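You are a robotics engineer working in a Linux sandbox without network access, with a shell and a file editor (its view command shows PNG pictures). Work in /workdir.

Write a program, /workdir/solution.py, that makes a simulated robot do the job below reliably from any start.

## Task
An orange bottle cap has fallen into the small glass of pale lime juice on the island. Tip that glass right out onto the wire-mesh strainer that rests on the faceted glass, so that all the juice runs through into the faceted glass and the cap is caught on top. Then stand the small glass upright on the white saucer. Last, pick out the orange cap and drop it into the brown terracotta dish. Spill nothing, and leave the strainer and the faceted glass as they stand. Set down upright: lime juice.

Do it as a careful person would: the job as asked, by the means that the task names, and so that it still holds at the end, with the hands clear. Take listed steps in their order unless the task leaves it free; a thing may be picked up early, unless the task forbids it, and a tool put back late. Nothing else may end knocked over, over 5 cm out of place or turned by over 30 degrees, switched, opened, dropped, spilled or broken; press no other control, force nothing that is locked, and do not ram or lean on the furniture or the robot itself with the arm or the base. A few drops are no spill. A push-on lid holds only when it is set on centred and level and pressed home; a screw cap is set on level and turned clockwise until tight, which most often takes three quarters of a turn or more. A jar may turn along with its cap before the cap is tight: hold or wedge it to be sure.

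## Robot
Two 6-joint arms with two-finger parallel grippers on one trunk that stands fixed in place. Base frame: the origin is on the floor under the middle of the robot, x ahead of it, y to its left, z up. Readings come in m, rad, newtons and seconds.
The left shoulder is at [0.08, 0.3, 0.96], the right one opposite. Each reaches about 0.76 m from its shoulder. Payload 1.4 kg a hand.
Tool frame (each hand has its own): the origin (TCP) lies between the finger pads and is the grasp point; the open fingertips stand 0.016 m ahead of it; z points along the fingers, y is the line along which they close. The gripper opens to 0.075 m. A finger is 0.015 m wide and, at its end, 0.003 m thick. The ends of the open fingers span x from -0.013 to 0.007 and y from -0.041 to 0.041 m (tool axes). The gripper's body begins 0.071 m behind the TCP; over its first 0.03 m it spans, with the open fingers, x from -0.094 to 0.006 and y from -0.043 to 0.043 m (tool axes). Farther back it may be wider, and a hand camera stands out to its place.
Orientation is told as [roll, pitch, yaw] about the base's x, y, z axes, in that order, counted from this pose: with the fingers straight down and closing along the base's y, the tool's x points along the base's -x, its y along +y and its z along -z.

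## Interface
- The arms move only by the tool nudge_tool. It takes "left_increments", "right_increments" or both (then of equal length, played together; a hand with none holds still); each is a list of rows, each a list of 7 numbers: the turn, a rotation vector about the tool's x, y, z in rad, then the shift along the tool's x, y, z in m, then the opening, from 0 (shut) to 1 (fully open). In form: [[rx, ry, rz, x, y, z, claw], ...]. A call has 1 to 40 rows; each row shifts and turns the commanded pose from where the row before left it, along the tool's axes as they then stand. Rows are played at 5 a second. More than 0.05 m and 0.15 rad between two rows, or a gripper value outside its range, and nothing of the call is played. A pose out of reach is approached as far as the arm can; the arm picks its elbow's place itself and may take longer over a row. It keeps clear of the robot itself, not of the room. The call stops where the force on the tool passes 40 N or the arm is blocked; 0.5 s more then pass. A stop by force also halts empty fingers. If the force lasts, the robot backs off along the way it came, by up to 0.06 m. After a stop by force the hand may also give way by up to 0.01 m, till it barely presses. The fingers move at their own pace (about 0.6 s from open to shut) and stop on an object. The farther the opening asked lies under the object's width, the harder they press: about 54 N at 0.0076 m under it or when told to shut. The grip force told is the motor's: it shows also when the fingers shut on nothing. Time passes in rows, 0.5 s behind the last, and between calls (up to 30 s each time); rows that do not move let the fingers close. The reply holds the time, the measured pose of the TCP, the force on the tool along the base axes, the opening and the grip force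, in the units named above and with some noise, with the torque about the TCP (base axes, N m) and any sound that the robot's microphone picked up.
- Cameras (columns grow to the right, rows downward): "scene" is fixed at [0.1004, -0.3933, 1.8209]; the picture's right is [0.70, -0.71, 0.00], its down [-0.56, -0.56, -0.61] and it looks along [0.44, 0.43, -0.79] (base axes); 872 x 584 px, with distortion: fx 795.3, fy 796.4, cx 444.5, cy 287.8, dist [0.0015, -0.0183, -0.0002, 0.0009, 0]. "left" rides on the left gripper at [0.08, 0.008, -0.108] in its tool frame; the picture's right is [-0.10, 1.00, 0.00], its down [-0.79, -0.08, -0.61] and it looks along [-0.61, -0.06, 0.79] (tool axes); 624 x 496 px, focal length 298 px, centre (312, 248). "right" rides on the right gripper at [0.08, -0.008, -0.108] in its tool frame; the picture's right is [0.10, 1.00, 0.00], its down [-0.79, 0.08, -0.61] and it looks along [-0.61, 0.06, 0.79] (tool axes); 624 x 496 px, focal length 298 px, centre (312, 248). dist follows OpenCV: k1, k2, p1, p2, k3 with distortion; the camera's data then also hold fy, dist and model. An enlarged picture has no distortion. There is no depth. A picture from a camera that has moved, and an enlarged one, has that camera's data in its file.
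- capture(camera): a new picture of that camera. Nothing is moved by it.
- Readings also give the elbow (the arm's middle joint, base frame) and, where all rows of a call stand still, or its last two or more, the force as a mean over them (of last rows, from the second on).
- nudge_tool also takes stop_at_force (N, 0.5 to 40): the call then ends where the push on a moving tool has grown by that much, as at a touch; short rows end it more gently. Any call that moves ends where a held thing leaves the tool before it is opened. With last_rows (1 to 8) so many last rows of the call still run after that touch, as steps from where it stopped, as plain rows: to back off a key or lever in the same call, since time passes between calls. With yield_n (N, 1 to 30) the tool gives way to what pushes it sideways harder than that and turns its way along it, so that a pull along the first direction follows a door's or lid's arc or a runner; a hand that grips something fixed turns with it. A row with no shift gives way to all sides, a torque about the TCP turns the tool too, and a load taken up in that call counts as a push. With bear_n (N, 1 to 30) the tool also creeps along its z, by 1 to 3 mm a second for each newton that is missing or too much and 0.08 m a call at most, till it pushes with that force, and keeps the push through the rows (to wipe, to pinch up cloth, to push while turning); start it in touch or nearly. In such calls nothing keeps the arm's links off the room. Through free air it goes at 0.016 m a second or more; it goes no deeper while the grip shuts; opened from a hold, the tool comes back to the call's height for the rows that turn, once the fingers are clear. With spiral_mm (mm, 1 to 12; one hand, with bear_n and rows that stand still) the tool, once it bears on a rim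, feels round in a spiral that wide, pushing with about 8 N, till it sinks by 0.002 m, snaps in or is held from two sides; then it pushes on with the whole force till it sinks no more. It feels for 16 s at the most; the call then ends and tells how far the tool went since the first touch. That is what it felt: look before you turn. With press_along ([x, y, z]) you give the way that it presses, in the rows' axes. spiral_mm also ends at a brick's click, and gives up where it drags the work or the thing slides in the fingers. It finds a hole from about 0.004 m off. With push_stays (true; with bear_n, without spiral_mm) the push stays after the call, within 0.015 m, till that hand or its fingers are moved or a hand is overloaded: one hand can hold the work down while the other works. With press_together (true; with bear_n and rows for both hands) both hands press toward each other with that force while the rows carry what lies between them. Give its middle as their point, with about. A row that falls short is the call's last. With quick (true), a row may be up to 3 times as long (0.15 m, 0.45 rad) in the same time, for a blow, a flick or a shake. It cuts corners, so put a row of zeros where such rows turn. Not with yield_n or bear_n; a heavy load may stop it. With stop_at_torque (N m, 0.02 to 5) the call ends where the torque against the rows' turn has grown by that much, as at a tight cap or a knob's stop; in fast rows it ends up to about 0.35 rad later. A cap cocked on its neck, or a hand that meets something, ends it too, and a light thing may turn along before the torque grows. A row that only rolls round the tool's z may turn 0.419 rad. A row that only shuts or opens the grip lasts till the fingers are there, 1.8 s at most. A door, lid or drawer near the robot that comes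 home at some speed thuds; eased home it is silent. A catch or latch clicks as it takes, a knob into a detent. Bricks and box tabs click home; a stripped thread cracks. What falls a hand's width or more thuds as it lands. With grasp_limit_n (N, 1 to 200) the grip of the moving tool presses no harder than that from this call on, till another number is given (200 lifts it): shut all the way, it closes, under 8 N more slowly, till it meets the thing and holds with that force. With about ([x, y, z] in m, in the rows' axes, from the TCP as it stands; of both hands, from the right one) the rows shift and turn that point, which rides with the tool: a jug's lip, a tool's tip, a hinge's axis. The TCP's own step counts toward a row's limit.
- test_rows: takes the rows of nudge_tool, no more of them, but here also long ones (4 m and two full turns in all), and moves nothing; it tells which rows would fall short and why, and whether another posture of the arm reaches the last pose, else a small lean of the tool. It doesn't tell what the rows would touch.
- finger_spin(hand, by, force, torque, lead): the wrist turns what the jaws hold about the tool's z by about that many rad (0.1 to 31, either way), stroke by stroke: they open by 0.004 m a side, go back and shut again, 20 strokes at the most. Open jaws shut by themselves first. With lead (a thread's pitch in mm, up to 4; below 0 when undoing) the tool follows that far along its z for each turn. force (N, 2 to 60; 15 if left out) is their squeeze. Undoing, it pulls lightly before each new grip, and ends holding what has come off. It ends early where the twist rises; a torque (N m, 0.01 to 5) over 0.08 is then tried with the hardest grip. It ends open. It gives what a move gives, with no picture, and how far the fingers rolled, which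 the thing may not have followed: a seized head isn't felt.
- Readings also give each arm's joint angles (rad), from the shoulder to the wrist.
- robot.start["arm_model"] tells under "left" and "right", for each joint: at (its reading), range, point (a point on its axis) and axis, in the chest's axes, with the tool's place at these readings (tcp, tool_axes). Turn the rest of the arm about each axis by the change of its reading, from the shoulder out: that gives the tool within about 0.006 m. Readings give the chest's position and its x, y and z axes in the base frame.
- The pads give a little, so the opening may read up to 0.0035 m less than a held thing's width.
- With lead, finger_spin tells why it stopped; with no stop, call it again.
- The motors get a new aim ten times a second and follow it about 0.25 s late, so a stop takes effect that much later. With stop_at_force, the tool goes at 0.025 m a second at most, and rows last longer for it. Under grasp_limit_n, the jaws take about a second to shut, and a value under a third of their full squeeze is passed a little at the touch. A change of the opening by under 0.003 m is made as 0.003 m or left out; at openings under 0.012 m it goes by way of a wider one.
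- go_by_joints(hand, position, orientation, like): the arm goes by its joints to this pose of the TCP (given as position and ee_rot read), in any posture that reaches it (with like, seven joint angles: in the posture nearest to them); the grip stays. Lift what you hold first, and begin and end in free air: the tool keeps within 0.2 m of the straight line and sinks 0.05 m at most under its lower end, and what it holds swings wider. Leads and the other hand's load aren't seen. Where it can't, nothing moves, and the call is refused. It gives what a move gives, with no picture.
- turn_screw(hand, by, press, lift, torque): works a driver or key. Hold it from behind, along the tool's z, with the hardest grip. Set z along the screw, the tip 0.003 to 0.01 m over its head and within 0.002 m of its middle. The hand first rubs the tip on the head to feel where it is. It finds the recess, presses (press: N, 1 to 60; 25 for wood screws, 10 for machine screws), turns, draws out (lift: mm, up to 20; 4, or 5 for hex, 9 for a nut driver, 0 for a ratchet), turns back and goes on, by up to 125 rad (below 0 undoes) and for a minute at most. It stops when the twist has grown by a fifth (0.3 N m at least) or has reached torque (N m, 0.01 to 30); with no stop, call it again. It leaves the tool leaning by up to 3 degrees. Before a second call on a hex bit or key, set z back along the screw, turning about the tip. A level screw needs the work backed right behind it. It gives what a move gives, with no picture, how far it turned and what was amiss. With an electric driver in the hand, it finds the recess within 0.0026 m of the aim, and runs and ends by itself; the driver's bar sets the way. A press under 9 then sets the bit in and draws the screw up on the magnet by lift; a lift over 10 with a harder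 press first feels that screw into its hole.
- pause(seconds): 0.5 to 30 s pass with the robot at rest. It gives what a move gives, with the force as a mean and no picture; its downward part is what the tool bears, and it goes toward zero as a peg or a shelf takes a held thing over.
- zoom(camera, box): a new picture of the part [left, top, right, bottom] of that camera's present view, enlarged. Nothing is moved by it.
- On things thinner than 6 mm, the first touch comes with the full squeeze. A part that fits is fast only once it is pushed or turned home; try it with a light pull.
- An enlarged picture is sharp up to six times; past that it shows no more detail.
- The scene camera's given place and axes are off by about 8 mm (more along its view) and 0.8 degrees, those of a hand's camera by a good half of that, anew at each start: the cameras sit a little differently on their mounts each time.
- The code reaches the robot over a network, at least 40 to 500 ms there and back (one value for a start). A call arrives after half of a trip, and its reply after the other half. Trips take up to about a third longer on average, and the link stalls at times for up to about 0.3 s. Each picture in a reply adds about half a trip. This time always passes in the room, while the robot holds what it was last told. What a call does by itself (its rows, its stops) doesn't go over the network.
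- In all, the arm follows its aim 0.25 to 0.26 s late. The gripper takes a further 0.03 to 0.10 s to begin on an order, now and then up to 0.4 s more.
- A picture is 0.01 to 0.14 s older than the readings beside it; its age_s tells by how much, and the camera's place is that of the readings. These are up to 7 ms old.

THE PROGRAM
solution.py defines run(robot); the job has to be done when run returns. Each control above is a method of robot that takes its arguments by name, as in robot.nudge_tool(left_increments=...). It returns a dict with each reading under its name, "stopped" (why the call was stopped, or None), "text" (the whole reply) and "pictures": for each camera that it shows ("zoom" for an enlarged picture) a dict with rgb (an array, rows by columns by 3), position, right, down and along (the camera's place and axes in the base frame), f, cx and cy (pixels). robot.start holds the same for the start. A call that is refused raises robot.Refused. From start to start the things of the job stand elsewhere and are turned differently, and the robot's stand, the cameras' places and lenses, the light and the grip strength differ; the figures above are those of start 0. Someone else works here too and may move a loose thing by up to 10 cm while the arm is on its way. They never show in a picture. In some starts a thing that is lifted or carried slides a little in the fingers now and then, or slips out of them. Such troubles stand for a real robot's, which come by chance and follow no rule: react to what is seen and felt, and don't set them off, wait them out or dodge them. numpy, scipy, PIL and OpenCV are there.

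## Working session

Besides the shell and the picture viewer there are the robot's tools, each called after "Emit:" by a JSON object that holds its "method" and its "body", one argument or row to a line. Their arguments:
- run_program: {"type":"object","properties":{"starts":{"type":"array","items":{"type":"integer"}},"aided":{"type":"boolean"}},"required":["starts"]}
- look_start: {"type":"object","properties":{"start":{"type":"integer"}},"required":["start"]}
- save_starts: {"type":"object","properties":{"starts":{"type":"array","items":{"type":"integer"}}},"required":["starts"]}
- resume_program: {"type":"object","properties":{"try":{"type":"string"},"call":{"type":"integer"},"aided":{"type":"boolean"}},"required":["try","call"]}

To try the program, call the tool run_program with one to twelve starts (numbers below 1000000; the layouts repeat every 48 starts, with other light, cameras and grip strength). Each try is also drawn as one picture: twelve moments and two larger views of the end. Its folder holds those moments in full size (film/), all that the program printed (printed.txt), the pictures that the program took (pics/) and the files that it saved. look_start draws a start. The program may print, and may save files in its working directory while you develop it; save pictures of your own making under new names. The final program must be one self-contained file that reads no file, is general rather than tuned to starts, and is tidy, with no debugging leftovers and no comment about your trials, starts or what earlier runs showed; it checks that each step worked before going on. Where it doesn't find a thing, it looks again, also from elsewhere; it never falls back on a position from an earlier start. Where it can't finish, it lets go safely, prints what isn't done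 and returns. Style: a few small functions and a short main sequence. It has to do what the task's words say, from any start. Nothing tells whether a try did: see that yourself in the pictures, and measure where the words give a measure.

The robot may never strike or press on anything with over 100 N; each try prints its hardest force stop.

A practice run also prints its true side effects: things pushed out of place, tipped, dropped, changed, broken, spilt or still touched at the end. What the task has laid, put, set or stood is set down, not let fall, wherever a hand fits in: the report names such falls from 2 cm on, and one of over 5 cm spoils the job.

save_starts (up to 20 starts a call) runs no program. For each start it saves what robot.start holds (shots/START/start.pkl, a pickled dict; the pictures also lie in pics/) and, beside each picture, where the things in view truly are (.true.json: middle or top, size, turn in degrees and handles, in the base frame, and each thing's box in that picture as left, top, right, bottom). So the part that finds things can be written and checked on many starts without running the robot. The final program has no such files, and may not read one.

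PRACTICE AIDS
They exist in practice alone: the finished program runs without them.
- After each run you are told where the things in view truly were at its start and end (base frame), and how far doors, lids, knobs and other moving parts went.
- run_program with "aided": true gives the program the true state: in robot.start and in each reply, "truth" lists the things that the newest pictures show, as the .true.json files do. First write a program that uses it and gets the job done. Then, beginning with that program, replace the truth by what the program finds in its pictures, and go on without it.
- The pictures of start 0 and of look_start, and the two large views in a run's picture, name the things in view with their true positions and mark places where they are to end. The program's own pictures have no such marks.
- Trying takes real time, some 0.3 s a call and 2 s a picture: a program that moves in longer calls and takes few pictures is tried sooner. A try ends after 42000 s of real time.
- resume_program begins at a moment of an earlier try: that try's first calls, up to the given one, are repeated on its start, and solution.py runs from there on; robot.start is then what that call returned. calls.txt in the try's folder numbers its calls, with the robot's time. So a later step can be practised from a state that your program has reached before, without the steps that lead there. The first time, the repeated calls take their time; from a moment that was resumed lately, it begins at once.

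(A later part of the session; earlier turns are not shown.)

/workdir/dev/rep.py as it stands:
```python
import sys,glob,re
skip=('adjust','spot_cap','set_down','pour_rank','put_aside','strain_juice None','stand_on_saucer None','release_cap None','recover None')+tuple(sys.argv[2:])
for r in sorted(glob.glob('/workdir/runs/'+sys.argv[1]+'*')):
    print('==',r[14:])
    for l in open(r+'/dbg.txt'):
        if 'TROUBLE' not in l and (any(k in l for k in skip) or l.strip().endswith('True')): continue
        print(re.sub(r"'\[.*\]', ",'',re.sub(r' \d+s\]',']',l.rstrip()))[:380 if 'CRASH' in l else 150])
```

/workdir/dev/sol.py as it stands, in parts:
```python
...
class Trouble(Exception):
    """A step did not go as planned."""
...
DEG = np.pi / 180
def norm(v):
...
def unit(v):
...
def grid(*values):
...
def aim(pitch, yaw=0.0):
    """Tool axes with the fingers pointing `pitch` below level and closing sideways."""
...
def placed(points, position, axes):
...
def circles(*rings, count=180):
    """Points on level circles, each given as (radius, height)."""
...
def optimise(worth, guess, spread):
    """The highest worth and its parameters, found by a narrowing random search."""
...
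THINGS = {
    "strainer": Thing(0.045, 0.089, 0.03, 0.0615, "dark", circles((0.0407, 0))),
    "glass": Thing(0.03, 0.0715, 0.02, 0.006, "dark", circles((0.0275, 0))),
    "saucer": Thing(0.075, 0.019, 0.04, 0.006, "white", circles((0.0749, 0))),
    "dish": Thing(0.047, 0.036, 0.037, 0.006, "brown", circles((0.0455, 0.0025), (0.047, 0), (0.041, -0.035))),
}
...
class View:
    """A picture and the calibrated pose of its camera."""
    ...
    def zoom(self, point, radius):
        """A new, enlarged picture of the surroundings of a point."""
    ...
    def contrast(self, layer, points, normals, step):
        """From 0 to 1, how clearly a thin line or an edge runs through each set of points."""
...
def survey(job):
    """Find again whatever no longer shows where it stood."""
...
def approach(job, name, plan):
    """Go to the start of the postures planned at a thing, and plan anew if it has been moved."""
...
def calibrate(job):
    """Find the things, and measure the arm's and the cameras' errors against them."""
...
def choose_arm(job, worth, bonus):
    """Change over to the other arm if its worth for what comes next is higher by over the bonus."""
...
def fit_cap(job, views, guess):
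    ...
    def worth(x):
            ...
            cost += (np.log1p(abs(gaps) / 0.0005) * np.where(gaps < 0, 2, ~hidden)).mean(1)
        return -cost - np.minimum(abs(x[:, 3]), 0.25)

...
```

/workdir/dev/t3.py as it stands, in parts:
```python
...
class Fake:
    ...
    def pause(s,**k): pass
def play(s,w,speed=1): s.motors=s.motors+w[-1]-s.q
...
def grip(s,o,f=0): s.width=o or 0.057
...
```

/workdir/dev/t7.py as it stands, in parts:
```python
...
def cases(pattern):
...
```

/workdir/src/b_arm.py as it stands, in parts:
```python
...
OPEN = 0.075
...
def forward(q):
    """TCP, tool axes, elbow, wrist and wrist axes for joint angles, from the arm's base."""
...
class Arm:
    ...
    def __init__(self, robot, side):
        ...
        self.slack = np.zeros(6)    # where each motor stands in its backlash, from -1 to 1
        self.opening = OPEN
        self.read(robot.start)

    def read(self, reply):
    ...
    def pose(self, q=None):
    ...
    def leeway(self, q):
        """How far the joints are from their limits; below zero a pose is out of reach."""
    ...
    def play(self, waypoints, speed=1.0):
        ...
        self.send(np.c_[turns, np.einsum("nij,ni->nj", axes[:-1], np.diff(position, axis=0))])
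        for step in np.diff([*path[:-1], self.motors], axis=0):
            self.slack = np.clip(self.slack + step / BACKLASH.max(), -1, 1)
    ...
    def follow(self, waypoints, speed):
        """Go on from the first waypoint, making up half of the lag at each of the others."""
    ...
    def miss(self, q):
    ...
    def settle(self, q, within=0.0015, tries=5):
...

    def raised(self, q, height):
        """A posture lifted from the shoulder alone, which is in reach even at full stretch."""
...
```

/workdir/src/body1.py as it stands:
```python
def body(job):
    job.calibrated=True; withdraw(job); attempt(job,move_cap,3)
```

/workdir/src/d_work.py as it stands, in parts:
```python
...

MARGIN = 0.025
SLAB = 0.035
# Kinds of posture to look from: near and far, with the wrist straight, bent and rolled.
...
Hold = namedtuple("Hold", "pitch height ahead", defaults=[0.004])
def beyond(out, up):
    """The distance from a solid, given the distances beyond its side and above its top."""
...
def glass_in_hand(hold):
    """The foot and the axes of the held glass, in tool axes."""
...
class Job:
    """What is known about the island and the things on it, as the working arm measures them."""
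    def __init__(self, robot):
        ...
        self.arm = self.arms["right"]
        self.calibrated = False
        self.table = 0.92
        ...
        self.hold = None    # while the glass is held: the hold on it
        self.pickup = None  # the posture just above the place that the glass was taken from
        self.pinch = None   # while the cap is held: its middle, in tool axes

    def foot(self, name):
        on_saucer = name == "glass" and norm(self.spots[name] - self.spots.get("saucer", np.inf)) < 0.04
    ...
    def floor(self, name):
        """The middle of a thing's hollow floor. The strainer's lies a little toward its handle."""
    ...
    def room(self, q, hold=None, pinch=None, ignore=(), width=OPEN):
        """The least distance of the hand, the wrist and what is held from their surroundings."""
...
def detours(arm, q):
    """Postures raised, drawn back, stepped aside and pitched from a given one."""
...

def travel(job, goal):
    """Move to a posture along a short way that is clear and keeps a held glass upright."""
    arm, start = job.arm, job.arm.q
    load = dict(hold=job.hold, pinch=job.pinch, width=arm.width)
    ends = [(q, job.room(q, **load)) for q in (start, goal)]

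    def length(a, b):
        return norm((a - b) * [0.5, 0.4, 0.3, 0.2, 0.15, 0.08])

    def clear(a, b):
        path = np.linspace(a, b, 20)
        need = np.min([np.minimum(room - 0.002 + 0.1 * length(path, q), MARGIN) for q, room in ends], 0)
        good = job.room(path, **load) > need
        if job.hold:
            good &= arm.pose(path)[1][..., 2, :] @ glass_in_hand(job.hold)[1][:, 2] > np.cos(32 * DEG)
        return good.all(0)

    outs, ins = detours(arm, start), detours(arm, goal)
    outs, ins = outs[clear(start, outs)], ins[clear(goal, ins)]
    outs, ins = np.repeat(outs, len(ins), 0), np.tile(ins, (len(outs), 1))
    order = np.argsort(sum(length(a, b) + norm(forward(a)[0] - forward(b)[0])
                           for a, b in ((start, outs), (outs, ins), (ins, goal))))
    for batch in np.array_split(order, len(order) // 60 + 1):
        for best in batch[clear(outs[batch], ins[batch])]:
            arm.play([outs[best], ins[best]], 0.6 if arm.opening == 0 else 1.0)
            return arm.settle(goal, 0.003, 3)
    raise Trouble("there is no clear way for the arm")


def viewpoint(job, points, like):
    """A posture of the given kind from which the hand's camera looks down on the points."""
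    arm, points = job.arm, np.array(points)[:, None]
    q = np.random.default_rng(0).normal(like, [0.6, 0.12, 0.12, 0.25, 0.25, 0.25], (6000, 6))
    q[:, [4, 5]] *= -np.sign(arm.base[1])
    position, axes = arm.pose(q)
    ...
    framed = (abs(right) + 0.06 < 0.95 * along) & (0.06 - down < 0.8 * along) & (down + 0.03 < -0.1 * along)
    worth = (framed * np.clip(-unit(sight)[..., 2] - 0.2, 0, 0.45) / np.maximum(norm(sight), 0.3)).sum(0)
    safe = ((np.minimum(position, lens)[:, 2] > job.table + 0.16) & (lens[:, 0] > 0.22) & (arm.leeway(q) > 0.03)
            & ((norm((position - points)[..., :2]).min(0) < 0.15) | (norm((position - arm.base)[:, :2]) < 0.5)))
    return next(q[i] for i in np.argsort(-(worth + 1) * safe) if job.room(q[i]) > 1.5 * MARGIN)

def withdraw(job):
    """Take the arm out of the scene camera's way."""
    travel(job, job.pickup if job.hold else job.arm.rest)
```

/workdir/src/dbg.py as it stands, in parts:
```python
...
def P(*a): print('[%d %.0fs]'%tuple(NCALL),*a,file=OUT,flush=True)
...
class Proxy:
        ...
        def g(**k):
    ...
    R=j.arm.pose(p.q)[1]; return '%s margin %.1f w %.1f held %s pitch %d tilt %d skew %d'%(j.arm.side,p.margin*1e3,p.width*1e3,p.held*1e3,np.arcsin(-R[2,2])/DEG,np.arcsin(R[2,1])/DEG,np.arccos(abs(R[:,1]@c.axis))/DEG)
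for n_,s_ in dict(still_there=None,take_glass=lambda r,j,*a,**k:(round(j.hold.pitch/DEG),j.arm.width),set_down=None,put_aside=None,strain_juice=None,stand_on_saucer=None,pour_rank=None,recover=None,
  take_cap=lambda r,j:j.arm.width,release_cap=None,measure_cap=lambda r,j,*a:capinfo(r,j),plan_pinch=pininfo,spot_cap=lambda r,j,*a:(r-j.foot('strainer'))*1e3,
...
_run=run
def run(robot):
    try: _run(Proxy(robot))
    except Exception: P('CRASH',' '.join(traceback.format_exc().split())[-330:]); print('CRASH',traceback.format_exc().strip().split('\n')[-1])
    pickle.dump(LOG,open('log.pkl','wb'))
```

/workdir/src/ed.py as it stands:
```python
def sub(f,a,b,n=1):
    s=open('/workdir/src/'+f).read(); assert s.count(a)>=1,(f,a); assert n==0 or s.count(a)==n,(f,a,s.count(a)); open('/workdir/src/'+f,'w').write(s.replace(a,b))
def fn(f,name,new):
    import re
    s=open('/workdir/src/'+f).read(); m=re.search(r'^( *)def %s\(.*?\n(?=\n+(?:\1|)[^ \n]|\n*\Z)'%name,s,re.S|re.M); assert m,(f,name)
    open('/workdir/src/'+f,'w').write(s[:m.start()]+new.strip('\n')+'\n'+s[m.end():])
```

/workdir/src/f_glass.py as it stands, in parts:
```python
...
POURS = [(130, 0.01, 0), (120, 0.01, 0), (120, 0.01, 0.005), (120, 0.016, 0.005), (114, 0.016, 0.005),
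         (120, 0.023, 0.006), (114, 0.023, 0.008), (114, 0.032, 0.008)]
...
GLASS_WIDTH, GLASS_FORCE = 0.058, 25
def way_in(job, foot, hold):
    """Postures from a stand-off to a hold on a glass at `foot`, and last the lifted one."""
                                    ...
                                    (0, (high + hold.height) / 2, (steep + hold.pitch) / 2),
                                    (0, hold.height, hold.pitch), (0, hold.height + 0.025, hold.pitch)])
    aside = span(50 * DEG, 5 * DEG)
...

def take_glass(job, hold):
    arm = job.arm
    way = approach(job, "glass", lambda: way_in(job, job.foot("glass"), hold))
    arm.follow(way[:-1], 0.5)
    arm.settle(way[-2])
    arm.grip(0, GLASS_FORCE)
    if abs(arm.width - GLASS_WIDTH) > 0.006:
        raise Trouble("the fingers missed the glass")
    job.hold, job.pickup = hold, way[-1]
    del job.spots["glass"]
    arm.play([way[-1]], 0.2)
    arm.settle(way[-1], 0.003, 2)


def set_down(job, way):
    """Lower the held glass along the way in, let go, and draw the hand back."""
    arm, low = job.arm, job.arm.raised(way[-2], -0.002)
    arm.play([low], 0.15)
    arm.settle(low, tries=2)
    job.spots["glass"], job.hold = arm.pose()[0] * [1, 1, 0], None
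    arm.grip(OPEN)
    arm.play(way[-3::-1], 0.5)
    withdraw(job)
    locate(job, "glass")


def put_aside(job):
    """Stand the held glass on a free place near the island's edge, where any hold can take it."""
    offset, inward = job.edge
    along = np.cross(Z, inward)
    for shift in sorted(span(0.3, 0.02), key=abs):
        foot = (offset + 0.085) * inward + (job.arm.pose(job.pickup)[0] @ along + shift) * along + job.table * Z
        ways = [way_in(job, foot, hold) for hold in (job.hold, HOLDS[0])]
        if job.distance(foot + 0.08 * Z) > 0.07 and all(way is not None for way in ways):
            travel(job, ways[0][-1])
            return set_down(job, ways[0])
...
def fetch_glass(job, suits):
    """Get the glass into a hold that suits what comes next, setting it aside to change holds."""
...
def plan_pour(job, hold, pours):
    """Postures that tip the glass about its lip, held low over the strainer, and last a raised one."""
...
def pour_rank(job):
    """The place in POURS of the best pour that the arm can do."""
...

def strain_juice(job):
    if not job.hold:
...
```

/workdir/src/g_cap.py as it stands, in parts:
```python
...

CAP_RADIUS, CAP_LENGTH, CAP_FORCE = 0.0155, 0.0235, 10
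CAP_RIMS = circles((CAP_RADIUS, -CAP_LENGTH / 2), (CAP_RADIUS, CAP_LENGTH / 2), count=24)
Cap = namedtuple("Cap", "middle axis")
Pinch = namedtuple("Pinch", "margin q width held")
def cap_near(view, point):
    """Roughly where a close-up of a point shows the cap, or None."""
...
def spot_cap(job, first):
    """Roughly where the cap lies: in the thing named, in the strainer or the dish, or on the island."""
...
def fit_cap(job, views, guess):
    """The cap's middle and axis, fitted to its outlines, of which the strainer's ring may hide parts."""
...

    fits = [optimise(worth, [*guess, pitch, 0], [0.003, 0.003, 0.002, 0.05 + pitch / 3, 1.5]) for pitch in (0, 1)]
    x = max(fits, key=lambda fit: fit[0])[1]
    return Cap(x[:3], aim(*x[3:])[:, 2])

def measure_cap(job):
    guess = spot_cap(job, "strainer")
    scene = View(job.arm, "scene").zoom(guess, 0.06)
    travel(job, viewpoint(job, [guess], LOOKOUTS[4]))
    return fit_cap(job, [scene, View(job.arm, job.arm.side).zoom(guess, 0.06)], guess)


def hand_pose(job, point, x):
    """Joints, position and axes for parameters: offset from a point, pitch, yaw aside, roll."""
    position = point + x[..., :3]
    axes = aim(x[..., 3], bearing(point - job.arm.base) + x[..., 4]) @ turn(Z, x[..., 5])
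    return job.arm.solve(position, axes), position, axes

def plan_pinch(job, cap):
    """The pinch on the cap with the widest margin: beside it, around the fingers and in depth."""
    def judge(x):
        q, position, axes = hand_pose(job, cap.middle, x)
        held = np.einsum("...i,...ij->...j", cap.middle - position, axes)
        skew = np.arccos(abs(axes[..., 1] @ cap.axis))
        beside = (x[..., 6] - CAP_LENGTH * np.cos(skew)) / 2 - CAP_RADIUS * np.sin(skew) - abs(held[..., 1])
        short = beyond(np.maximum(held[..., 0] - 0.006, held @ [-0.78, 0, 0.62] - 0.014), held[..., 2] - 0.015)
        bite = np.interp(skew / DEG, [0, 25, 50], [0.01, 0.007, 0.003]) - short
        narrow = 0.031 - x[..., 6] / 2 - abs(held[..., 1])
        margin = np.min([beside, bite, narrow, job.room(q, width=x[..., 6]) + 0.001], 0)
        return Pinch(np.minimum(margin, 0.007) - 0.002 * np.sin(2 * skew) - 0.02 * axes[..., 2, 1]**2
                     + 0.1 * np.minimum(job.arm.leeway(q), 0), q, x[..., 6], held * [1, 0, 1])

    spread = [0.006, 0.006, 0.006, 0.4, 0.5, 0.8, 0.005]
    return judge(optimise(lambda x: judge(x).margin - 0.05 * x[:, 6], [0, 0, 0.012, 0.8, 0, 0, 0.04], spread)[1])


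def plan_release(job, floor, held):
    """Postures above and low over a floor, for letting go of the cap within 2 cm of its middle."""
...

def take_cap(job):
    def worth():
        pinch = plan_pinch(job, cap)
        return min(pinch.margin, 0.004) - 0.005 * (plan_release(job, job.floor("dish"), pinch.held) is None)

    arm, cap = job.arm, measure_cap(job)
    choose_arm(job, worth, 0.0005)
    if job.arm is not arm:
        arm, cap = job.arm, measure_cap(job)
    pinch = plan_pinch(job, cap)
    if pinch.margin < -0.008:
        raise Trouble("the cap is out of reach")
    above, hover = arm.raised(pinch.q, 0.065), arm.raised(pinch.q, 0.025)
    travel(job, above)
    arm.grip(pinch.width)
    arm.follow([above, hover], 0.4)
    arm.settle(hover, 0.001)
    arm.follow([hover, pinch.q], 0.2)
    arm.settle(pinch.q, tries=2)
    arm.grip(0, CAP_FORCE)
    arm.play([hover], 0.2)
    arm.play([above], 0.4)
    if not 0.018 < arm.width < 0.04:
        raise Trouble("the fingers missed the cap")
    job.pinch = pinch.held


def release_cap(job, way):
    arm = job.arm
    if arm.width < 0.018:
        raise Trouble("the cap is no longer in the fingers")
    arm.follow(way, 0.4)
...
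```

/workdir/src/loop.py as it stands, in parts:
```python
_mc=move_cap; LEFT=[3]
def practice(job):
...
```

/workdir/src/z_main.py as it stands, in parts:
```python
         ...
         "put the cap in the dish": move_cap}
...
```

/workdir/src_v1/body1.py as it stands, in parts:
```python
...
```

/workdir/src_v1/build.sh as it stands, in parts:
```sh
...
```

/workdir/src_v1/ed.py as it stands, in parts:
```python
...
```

View /tmp/m.jpg

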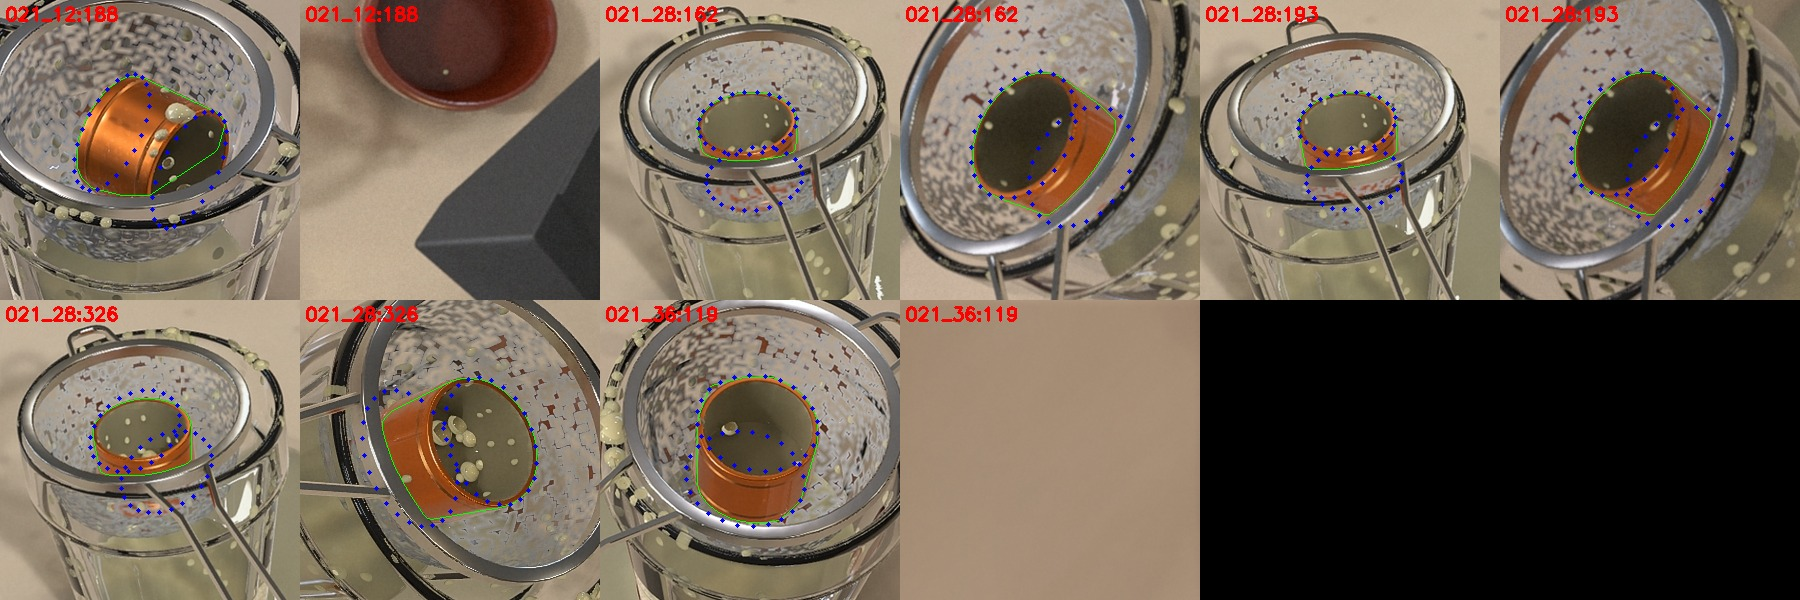

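```bash
cd /workdir; cp -r src src_v2; cd src; python3 - <<'E'
from ed import *
# ---- arm
sub('b_arm.py','''        self.opening = OPEN
        self.read(robot.start)''','''        self.lag = np.zeros(6)      # how far the joints have fallen behind their commands
        self.opening = OPEN
        self.read(robot.start)''')
sub('b_arm.py','''        for step in np.diff([*path[:-1], self.motors], axis=0):''','''        self.lag = self.lag + path[-1] - self.motors
        for step in np.diff([*path[:-1], self.motors], axis=0):''')
sub('b_arm.py','''    def raised(self, q, height):''','''    def lower(self, q):
        """Sink gently to a posture, and ease off again if something holds the hand up."""
        before = self.lag
        self.play([q], 0.15)
        if self.miss(q) < 0.007:
            self.settle(q, tries=2)
        if self.miss(q) > 0.0025 and self.miss(self.q + self.lag - before) > 0.007:
            self.play([self.q - 0.7 * (self.lag - before)], 0.3)

    def raised(self, q, height):''')
# ---- travel
sub('d_work.py','MARGIN = 0.025\n','')
fn('d_work.py','travel','''
def travel(job, goal):
    """Move to a posture along a short, clear way. A load goes slowly: up, level across, and down."""
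    arm, start = job.arm, job.arm.q
    load = dict(hold=job.hold, pinch=job.pinch, width=arm.width)
    margin, speed, levelness = (0.016, 0.35, 4) if arm.opening == 0 else (0.025, 1, 0)
    ends = [(q, job.room(q, **load)) for q in (start, goal)]

    def length(a, b):
        return norm((a - b) * [0.5, 0.4, 0.3, 0.2, 0.15, 0.08])

    def tilt(q):
        return np.arccos(np.minimum(arm.pose(q)[1][..., 2, :] @ glass_in_hand(job.hold)[1][:, 2], 1))

    def clear(a, b):
        path = np.linspace(a, b, 20)
        need = np.min([np.minimum(room - 0.002 + 0.1 * length(path, q), margin) for q, room in ends], 0)
        good = job.room(path, **load) > need
        if job.hold:
            good &= tilt(path) < max(tilt(start), tilt(goal), 20 * DEG) + 8 * DEG
        return good.all(0)

    outs, ins = detours(arm, start), detours(arm, goal)
    outs, ins = outs[clear(start, outs)], ins[clear(goal, ins)]
    outs, ins = np.repeat(outs, len(ins), 0), np.tile(ins, (len(outs), 1))
    cost = levelness * abs(forward(outs)[0] - forward(ins)[0])[:, 2]
    for a, b in ((start, outs), (outs, ins), (ins, goal)):
        cost += length(a, b) + norm(forward(a)[0] - forward(b)[0])
    for batch in np.array_split(np.argsort(cost), len(cost) // 60 + 1):
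        for best in batch[clear(outs[batch], ins[batch])]:
            arm.play([outs[best], ins[best]], speed)
            return arm.settle(goal, 0.003, 3)
    raise Trouble("there is no clear way for the arm")
''')
sub('d_work.py','''def viewpoint(job, points, like):
    """A posture of the given kind from which the hand's camera looks down on the points."""''','''def viewpoint(job, points, like, freedom=0.12):
    """A posture of the given kind from which the hand's camera looks down on the points."""''')
sub('d_work.py','[0.6, 0.12, 0.12, 0.25, 0.25, 0.25]','[0.6, freedom, freedom, 0.25, 0.25, 0.25]')
sub('d_work.py','np.clip(-unit(sight)[..., 2] - 0.2, 0, 0.45)','np.interp(-unit(sight)[..., 2], [0.2, 0.65, 0.9], [0, 0.45, 0.6])')
sub('d_work.py','1.5 * MARGIN','0.04')
# ---- glass
sub('f_glass.py','(0, hold.height + 0.025, hold.pitch)])','(0, hold.height + 0.038, hold.pitch)])')
fn('f_glass.py','take_glass','''
def take_glass(job, hold):
    arm = job.arm
    way = approach(job, "glass", lambda: way_in(job, job.foot("glass"), hold))
    arm.follow(way[:-1], 0.5)
    arm.settle(way[-2])
    arm.grip(0, GLASS_FORCE)
    if abs(arm.width - GLASS_WIDTH) > 0.006:
        raise Trouble("the fingers missed the glass")
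    job.hold, job.pickup, width = hold, way[-1], arm.width
    del job.spots["glass"]
    arm.play([way[-1]], 0.2)
    if arm.width < width - 0.001:
        set_down(job, way)
        raise Trouble("the fingers slid up the glass")
    arm.settle(way[-1], 0.003, 2)


def gauge_hold(job):
    """The present hold on the glass, from where its rim shows in two close-ups."""
    arm, rim = job.arm, THINGS["glass"].shape[::3] + THINGS["glass"].height * Z
    middle = placed(placed(rim, *glass_in_hand(job.hold)), *arm.pose()).mean(0)
    views = [View(arm, camera).zoom(middle, 0.045) for camera in (arm.side, "scene")]
    best, reach = np.add(job.hold, [0, 0.012, 0.002]), [0.35, 0.018, 0.014]
    for step in (0.0012, 0.0004):
        steps = step * np.array([30, 1, 1])
        tries = best + grid(*map(span, reach, steps))
        points = placed(placed(rim, *glass_in_hand(Hold(*tries.T))), *arm.pose())
        scores = -norm((tries - job.hold) * [0.1, 2, 2])
        for view, layer in zip([*views, views[0]], ["dark", "dark", "light"]):
            normals = unit(np.cross(np.gradient(points, axis=1), points - view.place))
            scores += view.contrast(layer, points, normals, step)
        best, reach = tries[scores.argmax()], 2 * steps
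    return Hold(*best)
''')
sub('f_glass.py','''    arm, low = job.arm, job.arm.raised(way[-2], -0.002)
    arm.play([low], 0.15)
    arm.settle(low, tries=2)
''','''    arm = job.arm
    arm.lower(arm.raised(way[-2], -0.002))
''')
fn('f_glass.py','strain_juice','''
def poise(job, pours):
    """Tilt the glass over the strainer, short of pouring, and plan anew if it has slid on the way."""
    def mouth(hold):
        return placed(THINGS["glass"].height * Z, *glass_in_hand(hold))

    for _ in range(4):
        pour = approach(job, "strainer", lambda: plan_pour(job, job.hold, pours))
        job.arm.follow(pour[:2], 0.35)
        hold = gauge_hold(job)
        if norm(mouth(hold) - mouth(job.hold)) < 0.004:
            return pour
        job.hold = hold
        job.arm.play(pour[:1], 0.35)
    raise Trouble("the glass keeps sliding in the fingers")


def strain_juice(job):
    if not job.hold:
        choose_arm(job, lambda: -pour_rank(job), 2)
    arm, rank = job.arm, max(pour_rank(job), 1)
    fetch_glass(job, lambda hold: plan_pour(job, hold, POURS[:rank + 1]) is not None)
    pour = poise(job, POURS[:rank + 3])
    arm.follow(pour[1:6], 0.2)
    arm.follow(pour[5:-1], 0.15)
    arm.robot.pause(seconds=3)
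    arm.play(pour[-1:], 0.2)
    arm.play(pour[1::-1], 0.6)
    withdraw(job)
    if cap_near(View(arm, "scene"), job.floor("strainer") + CAP_RADIUS * Z) is None:
        if (View(arm, arm.side).zoom(arm.pose()[0], 0.035).layers["orange"] > 1).mean() > 0.02:
            raise Trouble("the cap is still in the glass")
        print("The cap is not to be seen on the strainer.")
''')
# ---- cap
sub('g_cap.py','''    fits = [optimise(worth, [*guess, pitch, 0], [0.003, 0.003, 0.002, 0.05 + pitch / 3, 1.5]) for pitch in (0, 1)]
''','''    fits = [optimise(worth, [*guess, pitch, yaw], [0.003, 0.003, 0.002, 0.1, 0.6 + pitch])
            for pitch, yaw in [(0, 0), (0, 1.6), (0.7, 0), (0.7, 3.1), (1.57, 0)]]
''')
fn('g_cap.py','measure_cap','''
def measure_cap(job):
    """Look at the cap with the scene camera, and with the hand's from either side."""
    withdraw(job)
    guess = spot_cap(job, "strainer")
    views = [View(job.arm, "scene").zoom(guess, 0.06)]
    for side in (1, -1):
        travel(job, viewpoint(job, [guess], (0, 0.4, 1.1, 0.7, 0.4 * side, -1.6 * side), 0.4))
        views.append(View(job.arm, job.arm.side).zoom(guess, 0.06))
    return fit_cap(job, views, guess)
''')
fn('g_cap.py','plan_pinch','''
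def plan_pinch(job, cap):
    """The pinch on the cap with the widest margin: beside it, around the fingers and in depth."""
    def judge(x):
        q, position, axes = hand_pose(job, cap.middle, x)
        held = np.einsum("...i,...ij->...j", cap.middle - position, axes)
        skew, beside = np.arccos(abs(axes[..., 1] @ cap.axis)), np.clip(x[..., 6], 0.003, 0.008)
        width = CAP_LENGTH * np.cos(skew) + 2 * (CAP_RADIUS * np.sin(skew) + abs(held[..., 1]) + beside)
        short = beyond(np.maximum(held[..., 0] - 0.006, held @ [-0.78, 0, 0.62] - 0.014), held[..., 2] - 0.015)
        bite = np.interp(skew / DEG, [0, 25, 50], [0.009, 0.007, 0.004]) - short
        narrow = 0.031 - width / 2 - abs(held[..., 1])
        margin = np.min([beside, bite, narrow, job.room(q, width=width) + 0.0015], 0)
        return Pinch(np.minimum(margin, 0.007) - 0.002 * np.sin(2 * skew) - 0.02 * axes[..., 2, 1]**2
                     + 0.1 * np.minimum(job.arm.leeway(q), 0), q, width, held * [1, 0, 1])

    spread = [0.006, 0.006, 0.006, 0.4, 0.5, 0.8, 0.002]
    return judge(optimise(lambda x: judge(x).margin, [0, 0, 0.012, 0.8, 0, 0, 0.004], spread)[1])
''')
E
sh build.sh; cd ../dev; python3 t7.py 021 | grep BAD; cat t3.py
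```

```text
021_12:188 [ 0.5  0.5 -0.1] -30 -4 tilt 99 BAD
021_28:162 [ 1.7 -1.3 -3.1] 36 0 tilt 180 BAD
021_28:193 [ 1.8 -1.2 -2.6] -24 0 tilt 180 BAD
021_28:326 [-3.6  0.7  4. ] 53 -89 tilt 180 BAD
021_36:119 [-1.6 -0.2  1.8] -69 -10 tilt 180 BAD
from sol import *
from kin import layout
import pickle,time,sys
from multiprocessing import Pool
np.set_printoptions(precision=2, suppress=True, linewidth=200)
class Fake:
    def __init__(s,n): s.start=pickle.load(open(f'../shots/{n}/start.pkl','rb'))
    def pause(s,**k): pass
def play(s,w,speed=1): s.motors=s.motors+w[-1]-s.q
Arm.play=play
def grip(s,o,f=0): s.width=o or 0.057
Arm.grip=grip
import sol,unittest.mock as M; sol.still_there=lambda *a:True; sol.View=M.MagicMock(); sol.locate=lambda *a:0
def setup(n):
    L=layout(n); j=Job(Fake(n)); j.table=L['faceted glass']['foot_top_z'][0]
    for a,b in dict(glass='lime juice glass',strainer='faceted glass',saucer='salt saucer',dish='terracotta dish').items(): j.spots[a]=np.r_[L[b].get('centre',L[b].get('top'))[:2],0]
    j.handle=(L.get('tea strainer',{'yaw':140})['yaw']+180)*DEG
    ax=[t['axis'] for t in L.values() if t.get('moves')=='slides' and 'island' in t['name']]
    inward=unit(np.array(ax[0]))*np.sign(ax[0][0]) if ax else X
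    if n==44: inward=turn(Z,-38*DEG)[:,0]
    j.edge=j.spots['glass']@inward-0.09,inward; j.arm.motors=j.arm.rest.copy(); return j
def one(n):
    j=setup(n); t=time.time(); o='%2d'%n; b=bearing(j.spots['strainer']-BASES['right'])
    for j.arm in list(j.arms.values())[::-1]:
        j.spots['glass']=setup(n).spots['glass']
        o+=' | %s pour %2d'%(j.arm.side[0],pour_rank(j)); j.spots['glass']=j.spots['saucer']
        for a in (90,45,0,-45):
            p=plan_pinch(j,Cap(j.floor('strainer')+CAP_RADIUS*Z+turn(Z,b+1.2)@[0.005,0,0],turn(Z,b+a*DEG)[:,0])); o+=' %4.1f'%(p.margin*1e3)
        w=plan_release(j,j.floor('dish'),p.held)
        if w: P,R=j.arm.pose(w[1]); d=(P+R@p.held-j.floor('dish'))*1e3; o+=' drop %2d,%2d'%(norm(d[:2]),d[2]-15)
        else: o+=' drop  --  '
    return o+' %.0fs'%(time.time()-t)
if __name__=='__main__':
    with Pool(2) as p: print(*p.map(one,[*map(int,sys.argv[1:])] or range(48)),sep="\n")
```

```bash
cd /workdir/dev; cat > t8.py <<'E'
from t7 import *
import sol
_o=sol.optimise; R=[]
def o(*a):
    r=_o(*a); R.append(r); return r
sol.optimise=o
for name,j,views,tr,t in cases(sys.argv[1]):
    R.clear(); c=fit_cap(j,views,tr*[1,1,0]+[.002,-.002,j.table+.077])
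    print(name,'el',abs(t['tilt']-90),' | '.join('%.2f %d %d'%(-v,np.arcsin(abs(np.sin(x[3])))/DEG,x[4]/DEG%180) for v,x in R))
E
python3 t8.py 021
```

```text
021_1:105 el 0 1.33 0 74 | 1.33 0 74 | 1.97 0 163 | 2.55 74 105 | 2.55 75 106
021_1:136 el 0 0.95 0 63 | 0.95 0 63 | 2.15 60 146 | 2.15 60 146 | 1.92 73 89
021_1:164 el 34 2.14 17 82 | 1.62 34 79 | 1.59 38 77 | 1.60 33 79 | 2.34 60 88
021_1:195 el 37 2.03 5 160 | 1.24 36 61 | 1.23 37 61 | 1.23 37 61 | 2.13 64 47
021_12:125 el 0 0.92 0 130 | 0.91 0 130 | 1.39 63 18 | 1.28 28 149 | 1.39 64 17
021_12:162 el 0 0.25 0 134 | 0.25 0 134 | 0.42 28 150 | 0.42 28 150 | 0.65 66 13
021_12:188 el 9 0.26 4 123 | 0.26 4 123 | 0.42 36 163 | 0.42 37 163 | 0.61 59 27
021_12:214 el 0 0.19 0 131 | 0.19 0 131 | 0.37 38 168 | 0.37 37 168 | 0.40 70 20
021_12:243 el 37 0.63 28 13 | 1.06 0 41 | 0.48 41 111 | 0.48 41 111 | 1.20 59 77
021_20:111 el 0 1.11 2 87 | 1.11 2 87 | 2.23 25 75 | 2.09 72 53 | 2.02 73 57
021_20:142 el 90 2.75 0 87 | 2.75 0 86 | 1.68 85 109 | 1.69 88 75 | 1.55 88 81
021_20:168 el 90 2.94 0 110 | 2.94 0 110 | 2.73 69 117 | 2.05 82 124 | 1.82 88 152
021_20:199 el 90 2.49 0 82 | 2.49 0 82 | 2.02 81 122 | 1.98 82 138 | 1.59 87 124
021_28:162 el 90 1.80 0 4 | 1.80 0 4 | 2.06 41 18 | 2.06 40 18 | 1.38 89 59
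021_28:193 el 90 1.64 0 175 | 1.64 0 175 | 2.03 41 126 | 2.03 40 127 | 1.61 89 1
021_28:228 el 90 1.23 0 168 | 1.23 0 168 | 1.55 17 167 | 1.20 82 173 | 0.97 89 120
021_28:259 el 90 0.90 2 166 | 0.90 3 166 | 0.92 5 165 | 0.90 1 167 | 0.75 89 150
021_28:292 el 90 1.11 0 169 | 1.11 0 169 | 1.44 10 167 | 1.11 0 169 | 1.03 89 115
021_28:326 el 90 0.97 0 157 | 0.98 0 157 | 1.00 1 158 | 1.56 19 154 | 1.04 89 77
021_29:106 el 0 0.63 1 120 | 0.63 1 120 | 1.23 32 97 | 1.23 32 97 | 1.36 65 38
021_29:143 el 0 1.35 0 119 | 1.35 0 119 | 1.92 55 35 | 1.92 55 35 | 2.06 66 49
021_29:175 el 0 1.53 0 113 | 1.53 0 113 | 2.30 52 23 | 2.30 52 23 | 2.24 68 25
021_29:201 el 0 1.50 0 105 | 1.50 0 105 | 2.07 14 105 | 2.44 50 17 | 2.37 70 25
021_29:222 el 0 1.69 1 97 | 1.68 1 97 | 2.00 8 98 | 2.54 51 179 | 2.64 67 176
021_36:119 el 90 0.73 6 24 | 0.72 6 24 | 0.76 22 21 | 0.76 20 21 | 0.71 79 9
021_36:144 el 90 0.94 6 34 | 0.94 7 34 | 0.83 37 26 | 0.83 37 26 | 0.70 85 22
021_36:170 el 40 1.36 8 24 | 1.36 8 24 | 0.73 41 85 | 0.73 40 85 | 0.82 43 145
021_36:197 el 90 0.92 7 35 | 0.92 6 35 | 0.73 36 27 | 0.73 35 27 | 0.64 87 153
021_39:112 el 0 1.59 0 88 | 1.59 0 88 | 1.61 0 89 | 2.45 71 21 | 2.45 71 21
021_39:139 el 7 1.65 1 26 | 1.65 1 26 | 2.16 77 136 | 2.16 77 136 | 2.17 77 136
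021_39:168 el 0 1.89 0 3 | 1.89 0 3 | 2.24 76 32 | 2.12 78 31 | 2.13 78 32
021_39:200 el 0 1.22 0 171 | 1.22 0 171 | 1.72 15 177 | 2.08 23 179 | 2.10 81 155
```

```bash
cd /workdir/src; python3 - <<'E'
from ed import *
sub('g_cap.py','return -cost - np.minimum(abs(x[:, 3]), 0.25)','return -cost - np.minimum(abs(np.sin(2 * x[:, 3])) / 2, 0.15)')
E
sh build.sh; cd ../dev; cat > t9.py <<'E'
from t7 import *
import sol
from multiprocessing import Pool
_o=sol.optimise; R=[]
C=list(cases('021'))
def o(w,g,s):
    g2=list(g); g2[3]=-g[3]; g2[4]+=np.pi
    r=max(_o(w,g,s),_o(w,g2,s),key=lambda r:r[0]); R.append(r); return r
sol.optimise=o
def one(p):
    sol.CAP_RIMS=circles((p[0]/1e3,-p[2]/2e3),(p[1]/1e3,p[2]/2e3),count=24); best=[]; gap=[]; err=[]
    for name,j,views,tr,t in C:
        R.clear(); c=fit_cap(j,views,tr*[1,1,0]+[.002,-.002,j.table+.077])
        b=max(v for v,x in R); oth=[v for v,x in R if abs(aim(*x[3:])[:,2]@c.axis)<0.8]; best.append(-b); gap.append(b-max(oth)); err.append(norm(c.middle-tr)*1e3)
    return '%s cost %.2f gap %.2f p15 %.2f err %.2f max %.1f'%(p,np.mean(best),np.mean(gap),np.percentile(gap,15),np.mean(err),max(err))
with Pool(2) as P: print(*P.map(one,[(15.5,15.5,23.5),(15,15,23.5),(14.3,15.6,23.5),(14.7,15.9,23.5)]),sep='\n')
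E
time OMP_NUM_THREADS=1 timeout 560 python3 t9.py
```

```text
(15.5, 15.5, 23.5) cost 1.02 gap 0.56 p15 0.17 err 1.37 max 3.8
(15, 15, 23.5) cost 1.10 gap 0.51 p15 0.17 err 1.33 max 3.0
(14.3, 15.6, 23.5) cost 1.07 gap 0.51 p15 0.11 err 1.71 max 8.8
(14.7, 15.9, 23.5) cost 1.02 gap 0.54 p15 0.11 err 1.34 max 3.7
real	2m42.651s
user	5m6.855s
sys	0m1.303s
```

```bash
cd /workdir/src; grep -l "still_there.*False" ../runs/*/dbg.txt | tr '\n' ' '; grep -h "still_there.*False" ../runs/*/dbg.txt | tr '\n' ' '; python3 - <<'E'
from ed import *
sub('b_arm.py','''    def lower(self, q):
        """Sink gently to a posture, and ease off again if something holds the hand up."""
        before = self.lag
        self.play([q], 0.15)
''','''    def lower(self, start, q):
        """Sink gently to a posture, and ease off again if something holds the hand up."""
        before = self.lag
        self.follow([start, q], 0.17)
''')
sub('f_glass.py','arm.lower(arm.raised(way[-2], -0.002))','arm.lower(way[-1], arm.raised(way[-2], -0.002))')
sub('f_glass.py','job.hold, job.pickup, width = hold, way[-1], arm.width','job.hold, job.pickup, width = hold, way, arm.width')
sub('f_glass.py','job.arm.pose(job.pickup)[0]','job.arm.pose(job.pickup[-1])[0]')
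sub('d_work.py','travel(job, job.pickup if job.hold else job.arm.rest)','travel(job, job.pickup[-1] if job.hold else job.arm.rest)')
sub('d_work.py','''        self.pickup = None  # the posture just above the place that the glass was taken from
        self.pinch = None   # while the cap is held: its middle, in tool axes
''','''        self.pinch = None   # while the cap is held: its middle, in tool axes
        self.pickup = None  # the postures by which the held thing was taken
''')
sub('d_work.py','self.calibrated = False','self.calibrated = self.emptied = False')
fn('f_glass.py','strain_juice','''
def tip_out(job):
    if not job.hold:
        choose_arm(job, lambda: -pour_rank(job), 2)
    arm, rank = job.arm, max(pour_rank(job), 1)
    fetch_glass(job, lambda hold: plan_pour(job, hold, POURS[:rank + 1]) is not None)
    pour = poise(job, POURS[:rank + 3])
    arm.follow(pour[1:6], 0.2)
    arm.follow(pour[5:-1], 0.15)
    arm.robot.pause(seconds=3)
    job.emptied = True
    arm.play(pour[-1:], 0.2)
    arm.play(pour[1::-1], 0.6)


def strain_juice(job):
    if not job.emptied:
        tip_out(job)
    withdraw(job)
    arm = job.arm
    if cap_near(View(arm, "scene"), job.floor("strainer") + CAP_RADIUS * Z) is None:
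        if (View(arm, arm.side).zoom(arm.pose()[0], 0.035).layers["orange"] > 1).mean() > 0.02:
            job.emptied = False
            raise Trouble("the cap is still in the glass")
        print("The cap is not to be seen on the strainer.")
''')
fn('g_cap.py','take_cap','''
def take_cap(job):
    def worth():
        pinch = plan_pinch(job, cap)
        return min(pinch.margin, 0.004) - 0.02 * (plan_release(job, job.floor("dish"), pinch.held) is None)

    arm, cap = job.arm, measure_cap(job)
    choose_arm(job, worth, 0.0007)
    if job.arm is not arm:
        arm, cap = job.arm, measure_cap(job)
    pinch = plan_pinch(job, cap)
    if pinch.margin < -0.008:
        raise Trouble("the cap is out of reach")
    above, hover = arm.raised(pinch.q, 0.065), arm.raised(pinch.q, 0.025)
    travel(job, above)
    arm.grip(pinch.width)
    arm.follow([above, hover], 0.4)
    arm.settle(hover, 0.001)
    arm.lower(hover, arm.raised(pinch.q, -0.001 * min(job.misses, 3)))
    arm.grip(0, CAP_FORCE)
    if arm.width > CAP_LEAST:
        arm.play([hover], 0.2)
    if not CAP_LEAST < arm.width < 0.04:
        job.misses += 1
        raise Trouble("the fingers missed the cap")
    job.pinch, job.pickup = pinch.held, [above, arm.raised(pinch.q, 0.005)]
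    arm.play([above], 0.3)
''')
sub('g_cap.py','CAP_RADIUS, CAP_LENGTH, CAP_FORCE = 0.0155, 0.0235, 10\n','CAP_RADIUS, CAP_LENGTH, CAP_FORCE = 0.0155, 0.0235, 10\nCAP_LEAST = 0.012  # fingers that shut further than this do not hold the cap\n')
sub('g_cap.py','if arm.width < 0.018:','if arm.width < CAP_LEAST:')
sub('z_main.py','if arm.width < 0.018:','if arm.width < CAP_LEAST:')
sub('d_work.py','''        self.pickup = None  # the postures by which the held thing was taken
''','''        self.pickup = None  # the postures by which the held thing was taken
        self.misses = 0     # each miss makes the next pinch on the cap a little deeper
''')
fn('z_main.py','attempt','''
def attempt(job, step, tries=8):
    for count in range(tries):
        try:
            if count:
                recover(job)
            if not job.calibrated:
                calibrate(job)
            survey(job)
            step(job)
            return True
        except Trouble as trouble:
            print(f"Trouble: {trouble}.")
    return False


def let_go(job):
    """Put whatever is still held back where it was taken from, and draw the hand clear."""
    recover(job)
    if job.hold:
        set_down(job, job.pickup)
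    if job.pinch is not None:
        travel(job, job.pickup[0])
        release_cap(job, job.pickup)
''')
fn('z_main.py','run','''
def run(robot):
    job, left = Job(robot), list(STEPS)
    try:
        for arm in job.arms.values():
            arm.play([np.r_[arm.q[0], arm.rest[1:]], arm.rest])
        while left and attempt(job, STEPS[left[0]]):
            left.pop(0)
        if left:
            let_go(job)
    except Trouble as trouble:
        print(f"Trouble: {trouble}.")
    if left:
        print("Not done: " + "; ".join(left) + ".")
''')
sub('dbg.py',"for n_,s_ in dict(still_there=None,","""def holdinfo(h,j):
    f,A=glass_in_hand(h); p,R=j.arm.pose(); g=TR.get('lime juice glass'); o='%d %.0f %.0f (was %d %.0f) fit %s %d'%(h.pitch/DEG,h.height*1e3,h.ahead*1e3,j.hold.pitch/DEG,j.hold.height*1e3,((f+0.036*A[:,2])*1e3).round()[[0,2]],np.arccos(R[2]@A[:,2])/DEG))
    if g: o+=' true %s %d'%(((np.array(g['centre'])-TR['faceted glass']['centre']+0.045*Z+j.foot('strainer')-p)@R*1e3).round()[[0,2]],g['tilt'])
    return o
for n_,s_ in dict(gauge_hold=holdinfo,still_there=None,""")
sub('loop.py','LEFT=[3]','LEFT=[2]')
E
sh build.sh loop.py; cd ../dev; python3 - <<'E'
s=open('t3.py').read()
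s=s.replace("        w=plan_release","        for d in (-0.008,0): o+=' u%4.1f'%(plan_pinch(j,Cap(j.floor('strainer')+0.0117*Z+unit((j.spots['strainer']-j.arm.base)*[1,1,0])*d,Z)).margin*1e3)\n        w=plan_release").replace("(90,45,0,-45)","(90,45,0)")
open('t3.py','w').write(s)
E
OMP_NUM_THREADS=1 python3 t3.py 2 9 24 28 43 26 46 0
```

```text
../runs/010_start2/dbg.txt ../runs/017_start15/dbg.txt ../runs/017_start43/dbg.txt ../runs/017_start5/dbg.txt [64 157s] still_there ['glass'] False 0.0s [65 157s] still_there ['glass', 'right'] False 0.0s [35 60s] still_there ['glass'] False 0.1s [79 151s] still_there ['glass'] False 0.1s [54 102s] still_there ['strainer'] False 0.1s  2 | r pour  2  3.3  1.1  1.2 u-0.6 u 0.5 drop  0,10 | l pour  3 -0.3  2.7  1.1 u-1.4 u-0.0 drop  0,10 11s
 9 | r pour  0  4.5  4.1  3.0 u 2.2 u 3.5 drop  --   | l pour 10 -0.8  2.3  1.0 u-2.1 u-0.5 drop  0,10 10s
24 | r pour  3  2.1 -0.6 -0.0 u-0.9 u-1.0 drop  0,18 | l pour  2  0.3  3.0  1.7 u-0.6 u 0.7 drop  0,10 12s
28 | r pour  3  2.6 -0.0  0.5 u-2.2 u-0.5 drop  0,12 | l pour  3 -0.2  2.9  1.4 u-1.0 u 0.3 drop  0,10 12s
43 | r pour  3  2.3 -0.4  0.2 u-2.2 u-0.8 drop  0,19 | l pour  3 -0.4  2.4  0.6 u-0.8 u-0.5 drop  0,10 11s
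26 | r pour  7  0.2 -3.2 -1.5 u-3.1 u-3.4 drop  --   | l pour  0  2.2  3.8  3.0 u 0.4 u 2.1 drop  0, 9 11s
46 | r pour  0  4.2  3.4  2.7 u 1.0 u 2.7 drop  --   | l pour 10  1.3  3.7  3.8 u 0.4 u 2.1 drop  0,10 10s
 0 | r pour  0  4.6  4.6  3.1 u 2.7 u 3.7 drop  0,15 | l pour 10  2.0  3.8  4.4 u 0.9 u 2.5 drop  0,10 10s
```

```bash
cd /workdir/src; grep "stand_on_saucer None" ../runs/021_start{28,12}/dbg.txt; N=$(grep "stand_on_saucer None" ../runs/021_start28/dbg.txt | sed 's/^\[\([0-9]*\).*/\1/'); sed -i 's/move_cap,3/move_cap,4/' body1.py; python3 mkres.py body1.py 021_start28:$N
```

```text
../runs/021_start28/dbg.txt:[153 256s] stand_on_saucer None
../runs/021_start12/dbg.txt:[113 187s] stand_on_saucer None
```

Emit:
{"method": "resume_program", "body": {
  "try": "021_start28",
  "call": 153,
  "aided": true
}}

```text
start 28: the program crashed; ended at 225 s after 0 calls; force stops 0; side effects: lime glass tipped; liqueur/cap on the floor; spilled 36 ml or g; lime glass was dropped, not set down; something was spilt; picture: runs/024_start28/film.png
truly, at the start (base frame, m): lime juice glass middle [0.567, -0.148, 0.959], turned -87.0 degrees; faceted glass middle [0.663, 0.021, 0.968], turned 28.0 degrees; salt saucer top [0.7, -0.274, 0.929], turned 0.0 degrees; terracotta dish middle [0.58, 0.177, 0.942], turned -142.0 degrees; saucer middle [0.7, -0.274, 0.933], turned 0.0 degrees; right island unit drawer middle [0.754, -0.519, 0.786], slid to 0.0 (shut 0.0, open 0.475); tea strainer middle [0.622, 0.047, 1.014], turned -32.0 degrees; left middle island unit door middle [0.518, 0.194, 0.515], turned to 0.0 degrees (shut 0.0, open 108.0); right middle island unit door middle [0.533, -0.094, 0.515], turned to 0.0 degrees (shut 0.0, open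 108.0)
truly, at the end (base frame, m): lime juice glass middle [0.68, -0.155, 0.953], turned 151.0 degrees; faceted glass middle [0.663, 0.021, 0.968], turned 28.0 degrees; salt saucer top [0.7, -0.274, 0.929], turned 0.0 degrees; terracotta dish middle [0.58, 0.177, 0.942], turned -142.0 degrees
truly, parts that move: right island unit drawer slides from 0 (shut) to 475 (open) mm: 0 at the start, 0 to 0 on the way, 0 at the end; left middle island unit door turns from 0 (shut) to 108 (open) degrees: 0 at the start, 0 to 0 on the way, 0 at the end; right middle island unit door turns from 0 (shut) to 108 (open) degrees: 0 at the start, 0 to 0 on the way, 0 at the end
Traceback (most recent call last):
  File "solution.py", line 1130
    f,A=glass_in_hand(h); p,R=j.arm.pose(); g=TR.get('lime juice glass'); o='%d %.0f %.0f (was %d %.0f) fit %s %d'%(h.pitch/DEG,h.height*1e3,h.ahead*1e3,j.hold.pitch/DEG,j.hold.height*1e3,((f+0.036*A[:,2])*1e3).round()[[0,2]],np.arccos(R[2]@A[:,2])/DEG))
                                                                                                                                                                                                                                                             ^
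SyntaxError: unmatched ')'
```

```bash
cd /workdir/dev; python3 rep.py 024 search; cat an8.py
```

```text
== 024_start28
from an import *
def trace(run,a=0,b=9999):
    L=load(run); TR={}; F0=None
    for i,e in enumerate(L):
        TR.update(e['truth']); j=job_of(e); T=e['truth']
        if F0 is None and 'faceted glass' in TR: F0=np.array(TR['faceted glass']['centre'])-0.045*Z
        if not a<=e['n']<=b or e['call'] in('capture','zoom'): continue
        p,R=j.arm.pose(); I=lambda v:','.join('%d'%x for x in (v*1e3).round())
        print(e['n'],e['stack'][-2][:6],'w%.1f'%(j.arm.width*1e3),'tcp',I(p-j.foot('strainer')),*['%s %s t%d y%d'%(k[:3],I(T[k]['centre']-F0),T[k]['tilt'],T[k]['yaw']) for k in('bottle cap','tea strainer','faceted glass') if k in T])
if __name__=='__main__': trace(sys.argv[1],*map(int,sys.argv[2:]))Traceback (most recent call last):
  File "/workdir/dev/rep.py", line 5, in <module>
    for l in open(r+'/dbg.txt'):
             ~~~~^^^^^^^^^^^^^^
FileNotFoundError: [Errno 2] No such file or directory: '/workdir/runs/024_start28/dbg.txt'
```

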